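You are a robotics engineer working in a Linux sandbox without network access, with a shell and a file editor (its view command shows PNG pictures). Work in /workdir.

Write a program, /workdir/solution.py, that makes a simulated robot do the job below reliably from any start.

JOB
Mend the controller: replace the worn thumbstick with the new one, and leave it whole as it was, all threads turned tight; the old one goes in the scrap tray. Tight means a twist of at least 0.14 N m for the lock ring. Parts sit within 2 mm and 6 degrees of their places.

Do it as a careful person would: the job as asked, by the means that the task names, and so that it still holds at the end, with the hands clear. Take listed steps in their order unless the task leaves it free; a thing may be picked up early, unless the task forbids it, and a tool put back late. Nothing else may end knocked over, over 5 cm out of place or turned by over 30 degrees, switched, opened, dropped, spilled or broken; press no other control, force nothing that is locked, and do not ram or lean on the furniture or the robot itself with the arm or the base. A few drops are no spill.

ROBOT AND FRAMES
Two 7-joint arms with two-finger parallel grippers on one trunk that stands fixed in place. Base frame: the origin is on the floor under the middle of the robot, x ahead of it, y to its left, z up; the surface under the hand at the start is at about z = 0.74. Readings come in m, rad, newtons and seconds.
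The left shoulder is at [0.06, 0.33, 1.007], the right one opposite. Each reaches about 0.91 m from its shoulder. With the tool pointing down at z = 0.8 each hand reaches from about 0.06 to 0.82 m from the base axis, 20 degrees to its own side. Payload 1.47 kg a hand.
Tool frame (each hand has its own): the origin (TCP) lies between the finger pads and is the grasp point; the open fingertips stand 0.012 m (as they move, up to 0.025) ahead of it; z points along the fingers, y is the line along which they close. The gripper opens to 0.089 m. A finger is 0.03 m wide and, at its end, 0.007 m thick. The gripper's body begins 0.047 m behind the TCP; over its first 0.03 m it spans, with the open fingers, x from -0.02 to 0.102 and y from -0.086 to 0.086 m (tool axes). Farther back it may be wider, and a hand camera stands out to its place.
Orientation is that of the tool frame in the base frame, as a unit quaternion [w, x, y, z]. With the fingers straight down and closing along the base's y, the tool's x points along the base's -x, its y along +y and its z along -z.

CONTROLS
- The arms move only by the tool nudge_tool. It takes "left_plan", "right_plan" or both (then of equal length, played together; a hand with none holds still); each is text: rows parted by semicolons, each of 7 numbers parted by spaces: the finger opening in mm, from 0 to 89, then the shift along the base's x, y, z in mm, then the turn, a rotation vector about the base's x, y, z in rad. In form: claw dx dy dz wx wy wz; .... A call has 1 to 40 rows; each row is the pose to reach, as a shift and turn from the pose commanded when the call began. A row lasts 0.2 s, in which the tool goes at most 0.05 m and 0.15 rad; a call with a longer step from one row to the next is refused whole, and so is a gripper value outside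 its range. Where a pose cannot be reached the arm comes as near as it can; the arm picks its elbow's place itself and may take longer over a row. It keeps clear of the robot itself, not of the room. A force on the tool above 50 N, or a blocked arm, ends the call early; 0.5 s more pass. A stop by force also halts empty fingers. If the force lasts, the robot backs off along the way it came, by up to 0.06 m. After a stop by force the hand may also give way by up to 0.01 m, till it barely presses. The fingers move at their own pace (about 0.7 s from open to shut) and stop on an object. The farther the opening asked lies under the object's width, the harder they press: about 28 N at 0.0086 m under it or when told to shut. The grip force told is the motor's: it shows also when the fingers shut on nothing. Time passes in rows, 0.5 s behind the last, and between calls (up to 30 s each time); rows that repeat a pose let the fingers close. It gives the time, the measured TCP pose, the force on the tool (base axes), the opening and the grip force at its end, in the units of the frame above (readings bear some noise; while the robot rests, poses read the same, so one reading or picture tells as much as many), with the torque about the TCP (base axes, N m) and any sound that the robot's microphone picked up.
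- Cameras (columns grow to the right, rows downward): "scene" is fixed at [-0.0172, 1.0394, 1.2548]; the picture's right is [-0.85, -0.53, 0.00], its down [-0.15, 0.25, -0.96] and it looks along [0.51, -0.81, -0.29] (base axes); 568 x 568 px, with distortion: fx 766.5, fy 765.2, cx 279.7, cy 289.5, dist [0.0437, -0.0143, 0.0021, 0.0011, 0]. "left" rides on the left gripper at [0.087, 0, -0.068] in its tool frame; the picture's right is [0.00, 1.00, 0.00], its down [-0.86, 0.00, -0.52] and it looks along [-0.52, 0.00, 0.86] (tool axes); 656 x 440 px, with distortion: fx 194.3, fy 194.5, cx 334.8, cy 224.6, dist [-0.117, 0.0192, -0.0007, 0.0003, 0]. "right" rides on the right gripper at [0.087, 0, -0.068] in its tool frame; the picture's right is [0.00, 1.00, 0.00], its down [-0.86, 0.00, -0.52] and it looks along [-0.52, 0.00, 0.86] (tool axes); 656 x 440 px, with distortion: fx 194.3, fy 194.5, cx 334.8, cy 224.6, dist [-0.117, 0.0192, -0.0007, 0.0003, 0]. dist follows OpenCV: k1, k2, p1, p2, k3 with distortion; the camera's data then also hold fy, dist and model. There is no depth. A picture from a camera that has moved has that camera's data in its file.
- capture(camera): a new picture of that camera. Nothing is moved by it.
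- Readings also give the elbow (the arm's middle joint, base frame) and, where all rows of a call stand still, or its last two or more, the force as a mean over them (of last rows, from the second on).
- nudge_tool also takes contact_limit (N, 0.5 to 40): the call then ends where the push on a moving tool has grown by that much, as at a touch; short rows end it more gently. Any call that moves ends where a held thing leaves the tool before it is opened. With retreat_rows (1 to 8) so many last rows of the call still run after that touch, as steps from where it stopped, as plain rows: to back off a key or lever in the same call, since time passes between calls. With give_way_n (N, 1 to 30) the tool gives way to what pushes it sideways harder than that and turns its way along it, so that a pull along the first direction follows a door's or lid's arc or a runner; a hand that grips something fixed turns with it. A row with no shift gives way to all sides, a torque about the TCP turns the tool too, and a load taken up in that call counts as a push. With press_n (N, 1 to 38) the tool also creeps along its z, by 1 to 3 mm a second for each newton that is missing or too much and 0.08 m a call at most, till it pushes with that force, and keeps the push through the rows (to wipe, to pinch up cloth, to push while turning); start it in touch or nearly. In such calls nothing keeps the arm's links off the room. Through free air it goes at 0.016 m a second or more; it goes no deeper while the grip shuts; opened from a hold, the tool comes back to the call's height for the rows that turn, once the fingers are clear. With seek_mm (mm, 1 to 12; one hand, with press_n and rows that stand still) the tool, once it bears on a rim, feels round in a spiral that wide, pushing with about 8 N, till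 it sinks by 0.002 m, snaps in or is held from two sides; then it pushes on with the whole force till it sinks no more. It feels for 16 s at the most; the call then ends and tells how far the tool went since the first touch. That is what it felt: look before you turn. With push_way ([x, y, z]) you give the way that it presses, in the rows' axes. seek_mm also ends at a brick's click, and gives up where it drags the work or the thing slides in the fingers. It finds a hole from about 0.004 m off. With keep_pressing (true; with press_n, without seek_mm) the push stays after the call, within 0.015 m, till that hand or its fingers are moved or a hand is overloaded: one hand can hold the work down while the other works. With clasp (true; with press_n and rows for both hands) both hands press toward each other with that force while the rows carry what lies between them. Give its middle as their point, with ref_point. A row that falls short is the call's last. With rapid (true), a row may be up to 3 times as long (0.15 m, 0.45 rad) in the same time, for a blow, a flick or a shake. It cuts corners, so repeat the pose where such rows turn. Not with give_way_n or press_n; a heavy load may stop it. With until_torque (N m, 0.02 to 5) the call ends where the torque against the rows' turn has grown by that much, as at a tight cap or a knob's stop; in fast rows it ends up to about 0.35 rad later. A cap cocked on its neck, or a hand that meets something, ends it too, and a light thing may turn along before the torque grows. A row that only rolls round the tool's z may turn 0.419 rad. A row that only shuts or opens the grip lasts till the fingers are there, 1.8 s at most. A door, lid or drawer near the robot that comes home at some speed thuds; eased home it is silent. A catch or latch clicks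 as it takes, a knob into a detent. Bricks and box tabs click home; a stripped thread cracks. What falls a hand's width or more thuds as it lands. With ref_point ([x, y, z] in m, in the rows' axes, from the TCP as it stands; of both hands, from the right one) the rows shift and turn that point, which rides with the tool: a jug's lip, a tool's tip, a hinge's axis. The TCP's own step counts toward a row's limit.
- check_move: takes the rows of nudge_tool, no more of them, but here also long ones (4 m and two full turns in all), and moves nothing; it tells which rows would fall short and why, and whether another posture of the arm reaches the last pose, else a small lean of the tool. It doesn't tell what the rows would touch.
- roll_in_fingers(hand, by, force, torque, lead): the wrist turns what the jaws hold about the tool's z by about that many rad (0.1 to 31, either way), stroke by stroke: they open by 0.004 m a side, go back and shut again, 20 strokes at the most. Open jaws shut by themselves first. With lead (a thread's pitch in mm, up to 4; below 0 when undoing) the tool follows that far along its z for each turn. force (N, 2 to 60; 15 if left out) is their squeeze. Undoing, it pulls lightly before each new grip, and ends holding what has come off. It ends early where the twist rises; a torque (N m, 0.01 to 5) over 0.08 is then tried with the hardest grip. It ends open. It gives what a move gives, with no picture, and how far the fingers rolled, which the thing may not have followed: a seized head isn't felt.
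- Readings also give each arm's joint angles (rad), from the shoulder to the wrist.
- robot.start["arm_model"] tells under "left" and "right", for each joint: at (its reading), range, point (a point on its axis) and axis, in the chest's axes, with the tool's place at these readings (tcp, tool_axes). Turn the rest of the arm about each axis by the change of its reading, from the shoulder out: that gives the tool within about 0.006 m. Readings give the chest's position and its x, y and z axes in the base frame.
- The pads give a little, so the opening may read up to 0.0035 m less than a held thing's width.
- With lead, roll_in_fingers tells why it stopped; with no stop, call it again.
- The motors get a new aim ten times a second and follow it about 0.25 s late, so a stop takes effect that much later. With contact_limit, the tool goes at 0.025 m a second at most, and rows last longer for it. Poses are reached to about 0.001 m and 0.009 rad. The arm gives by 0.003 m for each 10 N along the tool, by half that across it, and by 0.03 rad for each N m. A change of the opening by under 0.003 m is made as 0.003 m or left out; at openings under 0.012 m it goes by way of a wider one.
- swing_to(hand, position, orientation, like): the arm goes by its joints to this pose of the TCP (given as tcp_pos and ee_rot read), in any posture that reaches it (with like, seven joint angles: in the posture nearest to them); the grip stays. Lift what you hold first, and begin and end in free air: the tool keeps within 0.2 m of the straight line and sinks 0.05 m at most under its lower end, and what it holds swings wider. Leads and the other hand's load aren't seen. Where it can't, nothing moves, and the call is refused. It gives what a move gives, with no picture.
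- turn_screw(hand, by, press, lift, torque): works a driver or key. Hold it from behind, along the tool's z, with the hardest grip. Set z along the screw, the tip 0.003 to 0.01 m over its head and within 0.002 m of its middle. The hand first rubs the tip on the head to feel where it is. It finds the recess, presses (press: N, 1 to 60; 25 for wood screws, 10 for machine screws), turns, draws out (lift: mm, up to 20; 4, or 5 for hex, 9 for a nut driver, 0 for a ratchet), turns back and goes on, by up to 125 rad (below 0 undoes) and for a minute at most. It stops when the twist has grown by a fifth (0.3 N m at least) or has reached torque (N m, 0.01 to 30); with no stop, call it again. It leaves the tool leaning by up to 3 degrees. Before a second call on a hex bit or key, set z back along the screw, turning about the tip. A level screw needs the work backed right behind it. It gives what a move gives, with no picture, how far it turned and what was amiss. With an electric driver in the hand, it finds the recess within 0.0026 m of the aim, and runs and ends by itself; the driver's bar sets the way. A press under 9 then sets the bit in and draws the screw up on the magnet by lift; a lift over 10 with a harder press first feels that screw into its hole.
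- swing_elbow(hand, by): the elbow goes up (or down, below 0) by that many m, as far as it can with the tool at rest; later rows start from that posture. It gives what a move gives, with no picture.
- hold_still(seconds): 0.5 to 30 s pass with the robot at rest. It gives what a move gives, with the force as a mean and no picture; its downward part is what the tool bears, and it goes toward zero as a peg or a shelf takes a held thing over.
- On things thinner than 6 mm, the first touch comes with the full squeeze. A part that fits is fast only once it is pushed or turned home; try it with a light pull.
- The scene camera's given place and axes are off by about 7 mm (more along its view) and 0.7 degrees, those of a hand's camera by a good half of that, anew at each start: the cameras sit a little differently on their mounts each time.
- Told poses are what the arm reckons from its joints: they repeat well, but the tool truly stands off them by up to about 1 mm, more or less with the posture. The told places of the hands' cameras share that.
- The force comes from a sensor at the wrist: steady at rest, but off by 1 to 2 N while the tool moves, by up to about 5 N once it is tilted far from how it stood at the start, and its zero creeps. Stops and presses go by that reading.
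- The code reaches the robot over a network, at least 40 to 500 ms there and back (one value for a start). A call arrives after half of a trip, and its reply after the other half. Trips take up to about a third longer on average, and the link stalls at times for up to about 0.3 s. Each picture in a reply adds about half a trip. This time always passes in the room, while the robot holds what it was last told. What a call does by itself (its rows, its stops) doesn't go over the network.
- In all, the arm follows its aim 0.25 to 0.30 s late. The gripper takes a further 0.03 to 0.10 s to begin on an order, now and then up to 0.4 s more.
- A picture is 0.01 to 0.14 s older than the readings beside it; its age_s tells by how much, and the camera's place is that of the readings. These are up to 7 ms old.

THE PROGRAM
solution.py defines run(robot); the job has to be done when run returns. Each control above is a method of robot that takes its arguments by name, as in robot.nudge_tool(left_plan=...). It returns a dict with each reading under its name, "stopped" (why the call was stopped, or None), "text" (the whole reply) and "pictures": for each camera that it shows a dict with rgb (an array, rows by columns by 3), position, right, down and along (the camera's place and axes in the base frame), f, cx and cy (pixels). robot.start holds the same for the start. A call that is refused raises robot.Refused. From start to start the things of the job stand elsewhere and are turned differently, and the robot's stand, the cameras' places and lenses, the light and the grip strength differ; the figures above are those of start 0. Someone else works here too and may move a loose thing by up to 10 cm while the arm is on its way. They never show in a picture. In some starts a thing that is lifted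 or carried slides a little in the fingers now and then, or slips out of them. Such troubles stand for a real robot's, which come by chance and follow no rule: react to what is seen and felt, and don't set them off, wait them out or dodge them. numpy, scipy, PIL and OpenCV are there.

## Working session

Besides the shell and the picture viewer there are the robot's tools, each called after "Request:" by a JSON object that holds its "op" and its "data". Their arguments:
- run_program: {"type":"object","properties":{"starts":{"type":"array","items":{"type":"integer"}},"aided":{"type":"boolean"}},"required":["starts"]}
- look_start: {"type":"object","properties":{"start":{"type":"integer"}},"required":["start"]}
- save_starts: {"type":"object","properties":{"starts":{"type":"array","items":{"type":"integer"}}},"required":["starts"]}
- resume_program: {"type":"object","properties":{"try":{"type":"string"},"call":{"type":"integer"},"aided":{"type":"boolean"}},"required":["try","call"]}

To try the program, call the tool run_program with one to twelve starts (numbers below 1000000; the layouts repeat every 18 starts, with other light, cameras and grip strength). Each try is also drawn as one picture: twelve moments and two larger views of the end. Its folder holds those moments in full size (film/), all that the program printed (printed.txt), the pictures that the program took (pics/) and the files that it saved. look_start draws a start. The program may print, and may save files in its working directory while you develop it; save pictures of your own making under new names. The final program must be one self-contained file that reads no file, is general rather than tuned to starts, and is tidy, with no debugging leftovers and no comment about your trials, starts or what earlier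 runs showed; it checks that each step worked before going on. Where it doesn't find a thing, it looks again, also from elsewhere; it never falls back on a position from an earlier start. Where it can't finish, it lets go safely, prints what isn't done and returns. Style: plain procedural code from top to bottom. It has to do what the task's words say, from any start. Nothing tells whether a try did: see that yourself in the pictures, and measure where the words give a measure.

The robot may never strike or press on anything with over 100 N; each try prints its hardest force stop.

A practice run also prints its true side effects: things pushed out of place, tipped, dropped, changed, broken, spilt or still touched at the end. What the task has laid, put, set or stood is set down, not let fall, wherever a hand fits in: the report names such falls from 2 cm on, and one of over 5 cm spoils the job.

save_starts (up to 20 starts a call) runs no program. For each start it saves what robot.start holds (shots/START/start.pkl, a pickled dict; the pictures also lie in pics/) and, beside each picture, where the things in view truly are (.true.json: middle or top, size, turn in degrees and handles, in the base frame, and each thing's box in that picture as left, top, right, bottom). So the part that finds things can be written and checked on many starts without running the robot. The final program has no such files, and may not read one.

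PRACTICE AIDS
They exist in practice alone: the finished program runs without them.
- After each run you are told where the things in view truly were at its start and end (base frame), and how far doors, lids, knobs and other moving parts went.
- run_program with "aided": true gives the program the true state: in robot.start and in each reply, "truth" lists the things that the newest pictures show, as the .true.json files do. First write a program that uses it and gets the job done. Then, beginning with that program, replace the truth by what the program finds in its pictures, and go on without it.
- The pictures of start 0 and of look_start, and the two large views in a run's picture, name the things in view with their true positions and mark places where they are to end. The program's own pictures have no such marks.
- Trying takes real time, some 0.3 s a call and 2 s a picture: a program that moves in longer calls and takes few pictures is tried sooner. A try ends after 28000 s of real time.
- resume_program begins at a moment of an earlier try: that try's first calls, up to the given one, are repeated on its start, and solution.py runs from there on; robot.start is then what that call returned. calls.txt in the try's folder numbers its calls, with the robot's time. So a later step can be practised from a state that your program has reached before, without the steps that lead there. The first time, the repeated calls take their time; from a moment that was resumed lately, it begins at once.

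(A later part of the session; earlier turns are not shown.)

```bash
cd /workdir && wc -l src/*.py && cat runs/022_start158/log.txt | cut -c1-220 | head -60; ls runs/022_start158 runs/022_start158/pics
```

```text
  113 src/a_geometry.py
   64 src/b_parts.py
  205 src/c_vision.py
  165 src/d_motion.py
  360 src/e_table.py
  429 src/f_job.py
   65 src/z_dev.py
 1401 total
#1 t=2.2 swing <[ 445.9  126.8 1042.8] yaw -179.9 up 179.8> F [0.1, 0.1, -0.1] Tz 0.0 gap 0.0889 0.1 q [ 0.8 -0.2 -0.3  2.  -0.1  1.3 -2.6]   
#2 t=5.8 nudge <[ 445.9  126.6 1043. ] yaw -88.2 up 180.0> F [-0.1, 0.2, 0.0] Tz 0.0 gap 0.0889 0.0 q [ 0.7 -0.2 -0.2  2.  -0.   1.3 -1. ]   
#3 t=8.9 nudge <[545.6 105.2 959.6] yaw -25.1 up 163.1> F [-0.2, 0.1, -0.1] Tz -0.01 gap 0.0889 0.1 q [ 0.6  0.  -0.2  2.1  0.   0.7 -0. ]   
> survey ()
  #5 t=11.6 nudge <[500.1 303.7 960.2] yaw -3.4 up 162.5> F [-0.1, 0.3, -0.1] Tz -0.02 gap 0.0889 0.0 q [ 0.4 -0.3 -0.4  2.5 -0.2  0.7  0.1]   
  #7 t=14.2 nudge <[545.3 104.4 960.3] yaw -24.7 up 162.9> F [-0.1, 0.1, -0.1] Tz 0.0 gap 0.0889 0.0 q [ 0.6  0.  -0.2  2.1  0.   0.7 -0. ]   
  #9 t=16.7 nudge <[553.  -61.7 959.7] yaw -38.3 up 163.0> F [-0.1, 0.1, 0.0] Tz -0.01 gap 0.0889 0.1 q [ 0.7  0.3 -0.1  1.7  0.   0.8 -0. ]   
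  > find_controller ((view#6, view#8, view#10))
    fit (view#6) <[622.3  55.6 740. ] yaw 2.7 up 0.0> q=0.43 [-0.9   0.95  0.  ] [0.   0.   2.41] 
    fit (view#6) <[ 201.7 -160.   740. ] yaw -99.3 up 0.0> q=0.23 [-2.72 -1.64  0.  ] [0.   0.   1.74] 
    fit (view#8) <[623.5  46.3 740. ] yaw 0.1 up 0.0> q=0.40 [-0.74  0.71  0.  ] [0.   0.   0.67] 
    fit (view#8) <[624.3  29.8 740. ] yaw -1.6 up 0.0> q=0.18 [ 0.07 -1.2   0.  ] [ 0.   0.  -3.6] 
    fit (view#10) <[897.3 -14.8 740. ] yaw -88.8 up 0.0> q=0.25 [-0.56  0.38  0.  ] [ 0.    0.   -1.31] 
    fit (view#10) <[624.2  36.5 740. ] yaw -2.1 up 0.0> q=0.42 [0.01 0.25 0.  ] [0.   0.   0.59] 
    fit (view#10) <[ 208.8 -329.6  740. ] yaw 63.4 up 0.0> q=0.17 [-1.16 -1.85  0.  ] [0.   0.   0.25] 
    fit (view#10) <[ 815.1 -154.8  740. ] yaw -141.8 up 0.0> q=0.14 [0.26 0.08 0.  ] [ 0.    0.   -0.98] 
  < find_controller <[622.3  55.6 740. ] yaw 2.7 up 0.0> 5.1s  
  > find_tray (view#6)
  < find_tray <[473.5 -85.9 740. ] yaw 67.4 up 0.0> 0.5s  
  > find_tray (view#8)
  < find_tray <[474.  -99.2 740. ] yaw 67.2 up 0.0> 0.4s  
  > find_tray (view#10)
  < find_tray <[ 473.3 -110.7  740. ] yaw 66.8 up 0.0> 0.4s  
< survey (view#6, view#8, view#10) 13.0s  
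> spot_part (view#6, new thumbstick)
  fit (view#6) <[ 613.5 -161.8  739.2] yaw 1.5 up 0.0> q=0.57 [-0.2  -0.36  0.  ] [0.  0.  1.5] 
  fit (view#6) <[ 613.7 -161.8  739.2] yaw 74.4 up 0.0> q=0.59 [-0.02  0.84  0.  ] [ 0.    0.   -0.58] 
  fit (view#6) <[ 613.7 -161.6  739.2] yaw 18.7 up 0.0> q=0.56 [-0.02 -0.19  0.  ] [0.   0.   3.72] 
  fit (view#6) <[ 616.7 -165.9  749.4] yaw 92.0 up 95.1> q=0.44 [-0.62  1.02  0.  ] [-0.    0.    2.03] 
  fit (view#6) <[ 610.8 -167.1  749.4] yaw 104.2 up 95.1> q=0.43 [0.41 0.62 0.  ] [-0.    0.   -0.85] 
  fit (view#6) <[ 620.8 -190.1  749.4] yaw -69.6 up 95.1> q=0.37 [2.64 0.93 0.  ] [-0.   -0.    5.35] 
< spot_part <[ 613.7 -161.8  739.2] yaw 74.4 up 0.0> 1.0s T [0.614, -0.181, 0.756] -102.0 0 
> spot_part (view#8, new thumbstick)
  fit (view#8) <[ 615.2 -167.3  739.2] yaw 74.4 up 0.0> q=0.51 [0.24 0.37 0.  ] [ 0.    0.   -0.57] 
  fit (view#8) <[ 615.2 -167.3  739.2] yaw -3.2 up 0.0> q=0.47 [-0.99  0.35  0.  ] [ 0.    0.   -3.23] 
  fit (view#8) <[ 615.2 -167.3  739.2] yaw 64.1 up 0.0> q=0.50 [0.21 0.38 0.  ] [0.   0.   4.06] 
  fit (view#8) <[ 616.8 -157.8  749.4] yaw 89.0 up 95.1> q=0.47 [ 0.61 -0.21  0.  ] [-0.   -0.   -0.98] 
  fit (view#8) <[ 616.4 -201.2  749.4] yaw -88.8 up 95.1> q=0.37 [ 0.22 -2.99  0.  ] [ 0.   -0.    1.18] 
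  fit (view#8) <[275.7  74.8 739.2] yaw 6.2 up 0.0> q=0.36 [-0.24 -0.11  0.  ] [ 0.    0.   -8.84] 
  fit (view#8) <[285.1  76.6 749.4] yaw 13.4 up 95.1> q=0.35 [1.13 2.06 0.  ] [ 0.   0.  -1.6] 
< spot_part <[ 615.2 -167.3  739.2] yaw 74.4 up 0.0> 22.3s T [0.614, -0.181, 0.756] -102.0 0 
> spot_part (view#10, new thumbstick)
  fit (view#10) <[275.6 -21.6 749.4] yaw 0.0 up 95.1> q=0.39 [-0.62  0.54  0.  ] [0.   0.   0.02] 
  fit (view#10) <[ 615.1 -174.2  739.2] yaw 80.5 up 0.0> q=0.70 [ 0.14 -0.37  0.  ] [0.   0.   5.46] 
  fit (view#10) <[ 615.1 -174.1  739.2] yaw -4.1 up 0.0> q=0.69 [ 0.08 -0.3   0.  ] [ 0.    0.   -4.11] 
  fit (view#10) <[ 615.1 -174.1  739.2] yaw 67.2 up 0.0> q=0.62 [ 0.15 -0.33  0.  ] [0.   0.   7.19] 
  fit (view#10) <[ 617.2 -152.2  749.4] yaw 87.7 up 95.1> q=0.41 [ 1.05 -0.49  0.  ] [-0.    0.   -2.25] 
< spot_part <[ 615.1 -174.2  739.2] yaw 80.5 up 0.0> 4.8s T [0.614, -0.181, 0.756] -102.0 0 
fit (view#6) <[ 613.7 -161.8  739.2] yaw 74.3 up 0.0> q=0.59 [0.01 0.01 0.  ] [ 0.    0.   -0.08] 
fit (view#8) <[ 615.3 -167.3  739.2] yaw 73.4 up 0.0> q=0.51 [0.01 0.01 0.  ] [ 0.    0.   -1.02] 
fit (view#10) <[ 615.1 -174.1  739.2] yaw 83.0 up 0.0> q=0.70 [-0.02  0.04  0.  ] [0.  0.  2.5] 
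> locate (new thumbstick)
  #11 t=28.9 nudge <[553.  -61.6 959.7] yaw -38.3 up 163.0> F [-0.2, 0.2, 0.0] Tz -0.01 gap 0.0889 0.0 q [ 0.7  0.3 -0.1  1.7  0.   0.8 -0. ]   
  #12 t=31.0 nudge <[ 571.1 -134.   855. ] yaw -42.3 up 162.6> F [0.0, 0.1, -0.1] Tz 0.0 gap 0.0889 0.0 q [ 0.8  0.7 -0.1  1.5  0.1  0.6 -0. ]   
  > spot_part (view#13, new thumbstick)
    fit (view#13) <[ 616.3 -177.6  739.2] yaw 75.0 up 0.0> q=0.48 [-0.    0.17  0.  ] [ 0.  0. -0.] 
    fit (view#13) <[ 615.9 -177.3  739.2] yaw -2.2 up 0.0> q=0.48 [-0.39  0.41  0.  ] [ 0.    0.   -2.19] 
    fit (view#13) <[ 615.8 -177.5  739.2] yaw 65.7 up 0.0> q=0.48 [-0.48  0.24  0.  ] [0.   0.   5.72] 
    fit (view#13) <[ 616.3 -177.5  739.2] yaw 74.9 up 0.0> q=0.48 [ 0.1  -0.05  0.  ] [ 0.    0.   -0.14] 
    fit (view#13) <[ 615.9 -177.3  739.2] yaw -2.0 up 0.0> q=0.47 [-0.27  0.18  0.  ] [ 0.    0.   -2.02] 
runs/022_start158:
calls.txt
film
film.png
log.txt
pics
printed.txt
solution.py
views.pkl

runs/022_start158/pics:
000_left.json
000_left.png
000_right.json
000_right.png
000_scene.json
000_scene.png
005_left.json
005_left.png
008_left.json
008_left.png
010_left.json
010_left.png
013_left.json
013_left.png
017_left.json
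017_left.png
028_left.json
028_left.png
031_left.json
031_left.png
033_left.json
033_left.png
036_left.json
036_left.png
038_left.json
038_left.png
042_left.json
042_left.png
045_left.json
045_left.png
049_left.json
049_left.png
052_left.json
052_left.png
054_left.json
054_left.png
057_left.json
057_left.png
059_left.json
059_left.png
063_left.json
063_left.png
066_left.json
066_left.png
```

```bash
cd /workdir && cat src/a_geometry.py src/b_parts.py src/c_vision.py
```

```text
"""Swaps the controller's worn thumbstick for the new one, with the left arm and its camera.

Things are found by laying edge models of them over the pictures. Poses are 4 x 4 matrices in the
base frame. A part's origin lies under its middle, with z along its axis; the controller's origin
lies on the table under the middle of its head, with x pointing away from the handle.
"""
import itertools

import cv2
import numpy as np
from scipy.optimize import least_squares
from scipy.spatial.transform import Rotation

MM = 0.001


# ---------------------------------------------------------------- poses

def frame(position=(0, 0, 0), turn=(0, 0, 0)):
    pose = np.eye(4)
    pose[:3, :3] = Rotation.from_rotvec(turn).as_matrix()
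    pose[:3, 3] = position
    return pose


def apply(pose, points):
    return np.asarray(points) @ pose[:3, :3].T + pose[:3, 3]


def nudged(pose, shift=(0, 0, 0), turn=(0, 0, 0)):
    """The pose shifted along, and turned in place about, the axes that it is given in."""
    result = frame(pose[:3, 3] + shift, turn)
    result[:3, :3] = result[:3, :3] @ pose[:3, :3]
    return result


def difference(start, goal):
    """The shift and the turn that take one pose to another."""
    return goal[:3, 3] - start[:3, 3], Rotation.from_matrix(goal[:3, :3] @ start[:3, :3].T).as_rotvec()


def heading(pose):
    return np.arctan2(pose[1, 0], pose[0, 0])


def wrapped(angle, period=2 * np.pi):
    return (angle + period / 2) % period - period / 2


# ---------------------------------------------------------------- shapes
# An edge point is a row of 12 numbers: its place, its direction, and the normals of the two faces
# that meet there. It shows where one of the faces looks at the camera and the other looks away.

def rim(radius, z, slopes=(0, 180), at=(0, 0), count=36):
    """A level circle between faces whose normals rise by these angles; by default a marking."""
    angle = (np.arange(count) + 0.5) * 2 * np.pi / count
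    out = np.stack([np.cos(angle), np.sin(angle), 0 * angle], 1)
    normals = [out * np.cos(slope) + [0, 0, np.sin(slope)] for slope in np.radians(slopes)]
    return np.hstack([out * radius + [*at, z], np.cross([0, 0, 1], out), *normals])


def line(start, end, count, normal=(0, 0, 0), other=(0, 0, 0)):
    run = np.subtract(end, start)
    places = start + np.linspace(0.12, 0.88, count)[:, None] * run
    return np.hstack([places, np.tile([*run / np.linalg.norm(run), *normal, *other], (count, 1))])


def moved(edges, pose):
    directions = edges[:, 3:].reshape(-1, 3) @ pose[:3, :3].T
    return np.hstack([apply(pose, edges[:, :3]), directions.reshape(-1, 9)])


def around(edges, count):
    return np.vstack([moved(edges, frame(turn=(0, 0, 2 * np.pi * k / count))) for k in range(count)])


def mirrored(edges):
    return np.vstack([edges, edges * np.tile([1, -1, 1], 4)])


def flank(radius, low, high):
    return around(line((radius, 0, low), (radius, 0, high), 3, (1, -0.132, 0), (1, 0.132, 0)), 24)


def wall(start, end, height, count):
    out = (end[1] - start[1], start[0] - end[0], 0)
    return np.vstack([line((*start, height), (*end, height), count, out, (0, 0, 1)),
                      line((*start, 0), (*end, 0), count, out, (0, 0, -1))])


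def shape(edges, tubes=(), boxes=()):
    """Edges with the solids that hide them, given in mm.

    A tube is x, y, inner and outer radius, bottom and top; a box is its ranges in x, y and z.
    """
    edges = np.vstack(edges)
    edges[:, :3] *= MM
    return {'edges': edges, 'tubes': np.reshape(tubes, (-1, 6)) * MM, 'boxes': np.reshape(boxes, (-1, 6)) * MM}


def core(model):
    """Points inside a shape's first tube, which has the part's colour."""
    x, y, inner, outer, bottom, top = model['tubes'][0]
    return rim((inner + outer) / 2, (bottom + top) / 2, at=(x, y), count=12)[:, :3]


def joined(*items):
    """One shape made of several, each given with its place."""
    return {'edges': np.vstack([moved(part['edges'], frame(at)) for part, at in items]),
            'tubes': np.vstack([part['tubes'] + [x, y, 0, 0, z, z] for part, (x, y, z) in items]),
            'boxes': np.vstack([part['boxes'] + np.repeat(at, 2) for part, at in items])}


NO_EDGES = np.zeros((0, 12))
RING = shape([rim(27.8, 0.6, (-90, 0), count=48), rim(27.2, 10.5, (0, 90), count=48),
              rim(21.9, 10.85, count=48), rim(24.25, 0.25, (180, 270))],
             tubes=[[0, 0, 22.3, 26.5, 8.5, 10], [0, 0, 24.3, 26.5, 1, 9]])
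PLAIN_PLATE = shape([rim(20.9, 16.6, (0, 90), count=48), rim(23.75, 0, (-90, 0), count=48)],
                    tubes=[[0, 0, 0, 20.6, 1, 16.2], [0, 0, 0, 23, 0.6, 2]])
HOLES = shape([rim(7.9, 16.65, at=(7.3, 0), count=24), mirrored(rim(3.7, 16.65, at=(-10.4, 8.05), count=16))])
PLATE = dict(joined((PLAIN_PLATE, (0, 0, 0)), (HOLES, (0, 0, 0))), plain=PLAIN_PLATE)
COLLAR = shape([rim(10.7, -0.1, (-90, 0)), rim(10.8, 6.95, (0, 90)), flank(10.85, 1, 7),
                rim(7.25, 6.65, (90, 180), count=24), rim(7.6, 0.25, (180, 270), count=24)],
               tubes=[[0, 0, 8, 10.3, 0.8, 6.3]])
PATCH = (1, 0, -0.35), (-1, 0, -0.35)
STICK_SIDE = np.vstack([line((8.4, -8.4, 11.45), (8.4, 8.4, 11.45), 8),
                        line((8.4, 8.4, 0), (8.4, 8.4, 11.45), 4, (1, 0, 0), (0, 1, 0)),
                        line((8.4, -5, 0.85), (8.4, 5, 0.85), 5, *PATCH),
                        line((8.4, -5, 8.7), (8.4, 5, 8.7), 5, *PATCH),
                        mirrored(line((8.4, 5, 0.85), (8.4, 5, 8.7), 3, *PATCH))])
STICK = shape([around(STICK_SIDE, 4), rim(6.55, 12.45, (-15, 15), count=20), rim(5.7, 15.75, (15, 45), count=20),
               rim(3.3, 18.15, (45, 75), count=20), rim(6.7, 24.65, (-90, 0), count=28),
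               rim(6.65, 31.6, (0, 90), count=28), flank(6.7, 24, 32)],
              tubes=[[0, 0, 0, 6.4, 25, 31.2], [0, 0, 0, 4.5, 11, 17]], boxes=[[-8.1, 8.1, -8.1, 8.1, 0.3, 11]])
WORN_STICK = dict(STICK, clarity=0.7)
CRADLE_HALF = np.vstack([wall((39.9, 0), (39.9, 39.9), 6.4, 8), wall((39.9, 39.9), (-24, 39.9), 6.4, 12),
                         wall((-27.75, 43), (-27.75, 62.1), 2.75, 4), wall((-27.75, 62.1), (-52.15, 62.1), 2.75, 5),
                         wall((-52.15, 62.1), (-52.15, 43), 2.75, 4), wall((-56, 39.9), (-114.85, 39.9), 6.4, 12),
                         wall((-114.85, 39.9), (-114.85, 18), 6.4, 4)])
CRADLE = shape([mirrored(CRADLE_HALF)],
               tubes=[[0, 0, 0, 16, 6, 25], [0, 0, 0, 26, 25, 45], [0, 0, 0, 22, 45, 48.5],
                      [-10.4, 8, 0, 3, 48, 65], [-10.4, -8, 0, 3, 48, 65]],
               boxes=[[-114.5, 39.5, -39.5, 39.5, 0.3, 6], [-52, -28, -62, 62, 0.3, 2.4],
                      [-118, -20, -19, 19, 10, 42], [-96, -62, -30, 30, 6, 36]])
CONTROLLER = joined((CRADLE, (0, 0, 0)), (dict(RING, edges=RING['edges'][:96]), (0, 0, 42 * MM)),
                    (PLATE, (0, 0, 49 * MM)), (shape([NO_EDGES], tubes=[[7, 0, 0, 7.5, 45, 77.5]]), (0, 0, 0)))
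TRAY = shape([NO_EDGES], boxes=[[-55, 55, -42.5, 42.5, 0, 4], [-55, 55, -42.5, -39, 0, 26], [-55, 55, 39, 42.5, 0, 26],
                                [-55, -51.5, -42.5, 42.5, 0, 26], [51.5, 55, -42.5, 42.5, 0, 26]])

# sides: how many turns of the part look alike (0: round).
# rests: the leans at which it can stay on a level surface, each with how far from that it may be let go.
# seat: its place in the controller, in mm. entry: how many mm above that it first meets its fit.
# shows: the least share of its outline that pictures bear out when it sits there.
# grips: the width gripped, the height at which, and how far the fingers stand forward of the middle, in mm;
# the first is the one that fits into the controller.
THUMBSTICK = {'sides': 4, 'rests': {0: 0.3, 1.66: 0.5},
              'seat': (7, 0, 44), 'entry': 8, 'shows': 0.39, 'grips': [(16.8, 9.3, 4), (13.8, 27.5, 0)]}
PARTS = {
    'lock ring': {'shape': RING, 'colour': 'any', 'sides': 0, 'rests': {0: 0.9, np.pi / 2: 0.08, np.pi: 0.9},
                  'seat': (0, 0, 46), 'entry': 14, 'shows': 0.31, 'grips': [(54.3, 5, 0)]},
    'face plate': {'shape': PLATE, 'colour': 'any', 'sides': 1, 'rests': {0: 0.8, 1.75: 0.1, np.pi: 0.8},
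                   'seat': (0, 0, 49), 'entry': 16, 'shows': 0.41, 'grips': [(41.9, 9.5, 0)]},
    'dust collar': {'shape': COLLAR, 'colour': 'orange', 'sides': 0, 'rests': {0: 0.8, np.pi / 2: 0.1},
                    'seat': (7, 0, 55), 'entry': 24, 'shows': 0.39, 'grips': [(21.6, 5.3, 4)], 'reversible': True},
    'worn thumbstick': dict(THUMBSTICK, shape=WORN_STICK, colour='brown'),
    'new thumbstick': dict(THUMBSTICK, shape=STICK, colour='black'),
}
THREAD_LENGTH = 4 * MM
THREAD_PITCH_MM = 2
TIGHTENING_TORQUE = 0.25
TESTING_TORQUE = 0.19
CONTROLLER_TOP = 77 * MM
CRADLE_FLOOR = 6.4 * MM
TRAY_FLOOR = 4 * MM
TABLE_COLOUR = np.array([100, 120, 105])


# ---------------------------------------------------------------- pictures

RED, GREEN, BLUE = range(3)


def tip_ahead(gap):
    """How far the fingertips stand ahead of the tool's origin at this opening."""
    return np.interp(gap / MM, [30, 42, 54, 68, 89], [25.2, 24, 22, 19, 12]) * MM


def hand_boxes(gap):
    """Fingers, finger links and the gripper's body, in the tool frame."""
    inner, tip = gap / 2 / MM, tip_ahead(gap) / MM
    side = np.array([[-15.5, 15.5, inner - 0.3, inner + 7.5, tip - 42, tip],
                     [-12, 12, inner, inner + 11.5, tip - 45, tip - 14],
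                     [-14, 14, inner + 2, inner + 26, -50, tip - 40]])
    other_side = side[:, [0, 1, 3, 2, 4, 5]] * [1, 1, -1, -1, 1, 1]
    return MM * np.vstack([side, other_side, [-25, 36, -86, 86, -200, -47]])


def make_view(picture, tool, gap, correction, colour_gain):
    camera = frame(picture['position'])
    camera[:3, :3] = Rotation.from_matrix(np.stack([picture[k] for k in ('right', 'down', 'along')], 1)).as_matrix()
    image = cv2.GaussianBlur((picture['rgb'] * colour_gain).astype(np.float32), (0, 0), 0.7)
    ambient = cv2.medianBlur(np.clip(image.mean(2), 0, 255).astype(np.uint8), 71).astype(np.float32)
    return {'lens': picture, 'camera': camera @ correction, 'tool': tool, 'gap': gap, 'image': image,
            'ambient': ambient}


def pixels(view, points):
    lens = view['lens']
    seen = apply(np.linalg.inv(view['camera']), points)
    depth = np.maximum(seen[..., 2], 0.01)
    x, y = seen[..., 0] / depth, seen[..., 1] / depth
    k1, k2, p1, p2, k3 = lens['dist']
    r2 = x * x + y * y
    swell = 1 + r2 * (k1 + r2 * (k2 + r2 * k3))
    return np.stack([lens['f'] * (x * swell + 2 * p1 * x * y + p2 * (r2 + 2 * x * x)) + lens['cx'],
                     lens['fy'] * (y * swell + 2 * p2 * x * y + p1 * (r2 + 2 * y * y)) + lens['cy']], -1)


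def sample(image, spots):
    """The image's values at a two-dimensional array of pixel positions."""
    return cv2.remap(image, spots.astype(np.float32), None, cv2.INTER_LINEAR)


def behind_boxes(eye, points, boxes):
    ray = (eye - points)[:, None] + 1e-9
    first, second = (boxes[:, 0::2] - points[:, None]) / ray, (boxes[:, 1::2] - points[:, None]) / ray
    entry, leave = np.minimum(first, second).max(2), np.maximum(first, second).min(2)
    return (np.minimum(leave, 1) > np.maximum(entry, 0)).any(1)


def in_sight(view, points):
    """Which points lie in the picture and are not covered by the hand."""
    spots = pixels(view, points)
    height, width = view['image'].shape[:2]
    to_tool = np.linalg.inv(view['tool'])
    covered = behind_boxes(apply(to_tool, view['camera'][:3, 3]), apply(to_tool, points), hand_boxes(view['gap']))
    return ~covered & (spots > 6).all(1) & (spots < [width - 7, height - 7]).all(1)


def visible_edges(view, model, pose):
    edges = model['edges']
    eye = apply(np.linalg.inv(pose), view['camera'][:3, 3])
    rays = eye - edges[:, :3]
    edges = edges[(rays * edges[:, 6:9]).sum(1) * (rays * edges[:, 9:]).sum(1) <= 1e-12]
    points = edges[:, :3]
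    rays = (eye - points) / np.linalg.norm(eye - points, axis=1, keepdims=True)
    hidden = ~in_sight(view, apply(pose, points)) | behind_boxes(eye, points, model['boxes'])
    way = points[:, None] + rays[:, None] * np.geomspace(0.001, 0.12, 45)[:, None]
    for x, y, inner, outer, bottom, top in model['tubes']:
        radius = np.hypot(way[..., 0] - x, way[..., 1] - y)
        hidden |= ((radius >= inner) & (radius < outer) & (way[..., 2] > bottom) & (way[..., 2] < top)).any(1)
    return edges[~hidden]


def outline(view, edges, pose):
    """Where edge points fall in the picture, and the direction across the edge there."""
    spots = pixels(view, apply(pose, edges[:, :3]))
    along = pixels(view, apply(pose, edges[:, :3] + 1e-4 * edges[:, 3:6])) - spots
    along /= np.linalg.norm(along, axis=1, keepdims=True) + 1e-12
    return spots, along[:, ::-1] * [1, -1]


def relative_step(first, second):
    """The difference between two colours, with hue stressed, in units of a just clear edge."""
    step = first - second
    step = step + 0.73 * (step - step.mean(-1, keepdims=True))
    return step / (0.12 * ((first + second).mean(-1, keepdims=True) / 2 + 25))


def nearest_edges(view, spots, across, reach):
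    """For each spot, how many pixels across it the picture has an edge, and how clear that is."""
    offsets = np.arange(-reach - 0.5, reach + 0.51, 0.25)
    way, half = spots[:, None] + offsets[:, None] * across[:, None], 0.7 * across[:, None]
    first, second = sample(view['image'], way + half), sample(view['image'], way - half)
    clear = (relative_step(first, second) ** 2).sum(-1)
    steep = cv2.GaussianBlur(np.sqrt(clear) * ((first + second).mean(-1) + 50), (7, 1), 1.2)
    peak = (steep >= np.roll(steep, 1, 1)) & (steep > np.roll(steep, -1, 1))
    peak[:, [0, -1]] = False
    row = np.arange(len(spots))
    best = np.maximum(np.argmax(peak * steep * np.exp(-0.5 * (offsets / reach) ** 2), 1), 1)
    before, top, after = (steep[row, best + k] for k in (-1, 0, 1))
    between = 0.125 * (before - after) / np.minimum(before - 2 * top + after, -1e-6)
    found, clear = peak[row, best], clear[row, best]
    return offsets[best] + found * between, found * clear / (1 + clear)


def fit(views, model, pose, slack, camera_slack=(0,) * 6, reaches=(3, 2, 1.5, 1.2, 1.2)):
    """Pulls a model onto the edges in the views.

    The slacks say how far the pose and the camera may be off (shifts, then turns; 0 holds one).
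    Returns the pose, the share of its outline that the pictures bear out, and the camera's correction.
    """
    spread = np.array([*slack, *camera_slack], float)
    free = np.flatnonzero(spread)
    change = np.zeros(12)

    def changed(by):
        return nudged(pose, by[:3], by[3:6]), frame(by[6:9], by[9:])

    def misses(by):
        guess, correction = changed(by)
        return np.concatenate([((pixels(dict(view, camera=view['camera'] @ correction), apply(guess, points)) - marks)
                                * across).sum(1) for view, points, marks, across, _ in matches])

    for reach in reaches:
        guess, correction = changed(change)
        matches = []
        for view in views:
            corrected = dict(view, camera=view['camera'] @ correction)
            edges = visible_edges(corrected, model, guess)
            if len(edges) >= 10:
                spots, across = outline(corrected, edges, guess)
                offsets, clear = nearest_edges(view, spots, across, reach)
                matches.append((view, edges[:, :3], spots + offsets[:, None] * across, across, clear))
        if not matches:
            return pose, 0.0, np.eye(4)
        clear = np.concatenate([match[4] for match in matches])
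        miss = misses(change)
        slopes = np.stack([(misses(change + 1e-5 * np.eye(12)[k]) - miss) / 1e-5 for k in free], 1)
        for _ in range(4):
            weight = clear / (1 + (miss / (0.25 * reach)) ** 2)
            step = np.linalg.solve(slopes.T @ (weight[:, None] * slopes) + np.diag(spread[free] ** -2),
                                   slopes.T @ (weight * miss) + change[free] / spread[free] ** 2)
            change[free] -= step
            miss = miss - slopes @ step
    guess, correction = changed(change)
    return guess, float(np.mean(clear * np.exp(-(miss / 0.7) ** 2))) / model.get('clarity', 1), correction


def edge_field(view):
    """For each pixel, how clear its edge is and, as a doubled angle, which way it runs."""
    if 'field' not in view:
        image = view['image']
        sideways, down = (0.7 * relative_step(np.roll(image, -1, axis), np.roll(image, 1, axis)) for axis in (1, 0))
        xx, yy, xy = (sideways ** 2).sum(-1), (down ** 2).sum(-1), (sideways * down).sum(-1)
        view['field'] = np.dstack([xx - yy, 2 * xy]) / (2 + xx + yy)[..., None]
    return view['field']


def tint(colours, channel):
    """How far one colour channel stands out from the other two."""
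    level = colours.mean(-1)
    return 1.5 * (colours[..., channel] - level) / (level + 15)


def colour_share(view, points, colour):
    """For each row of points, the share that shows this colour."""
    spots = pixels(view, points)
    colours = sample(view['image'], spots)
    level, red, green, blue = colours.mean(-1), *(tint(colours, channel) for channel in (RED, GREEN, BLUE))
    light = level > 0.48 * sample(view['ambient'], spots)
    return {'any': level >= 0, 'black': level < 70, 'brown': light & (red > -0.04) & (red < 0.3),
            'orange': (red > 0.15) & (green - blue > 0.2)}[colour].mean(1)


def best_shift(view, model, pose, shifts, colour=None):
    """The score and pose of the shift under which the model best follows the picture's edges and, if given, colour."""
    edges = visible_edges(view, model, pose)
    if len(edges) < 20:
        return 0.0, pose
    x, y = outline(view, edges, pose)[1].T
    field = sample(edge_field(view), pixels(view, apply(pose, edges[:, :3]) + shifts[:, None]))
    scores = (field[..., 0] * (x * x - y * y) + field[..., 1] * 2 * x * y).sum(1) / (len(edges) + 10)
    if colour:
        scores *= colour_share(view, apply(pose, core(model)) + shifts[:, None], colour)
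    return scores.max(), nudged(pose, shifts[np.argmax(scores)])


def ranked(scored):
    return sorted(scored, key=lambda item: -item[0])


def best(scored):
    return ranked(scored)[0]


def square(half, step):
    """Level shifts on a square grid."""
    ticks = np.arange(-half, half + step / 2, step)
    return np.stack(np.meshgrid(ticks, ticks, [0]), -1).reshape(-1, 3)
```

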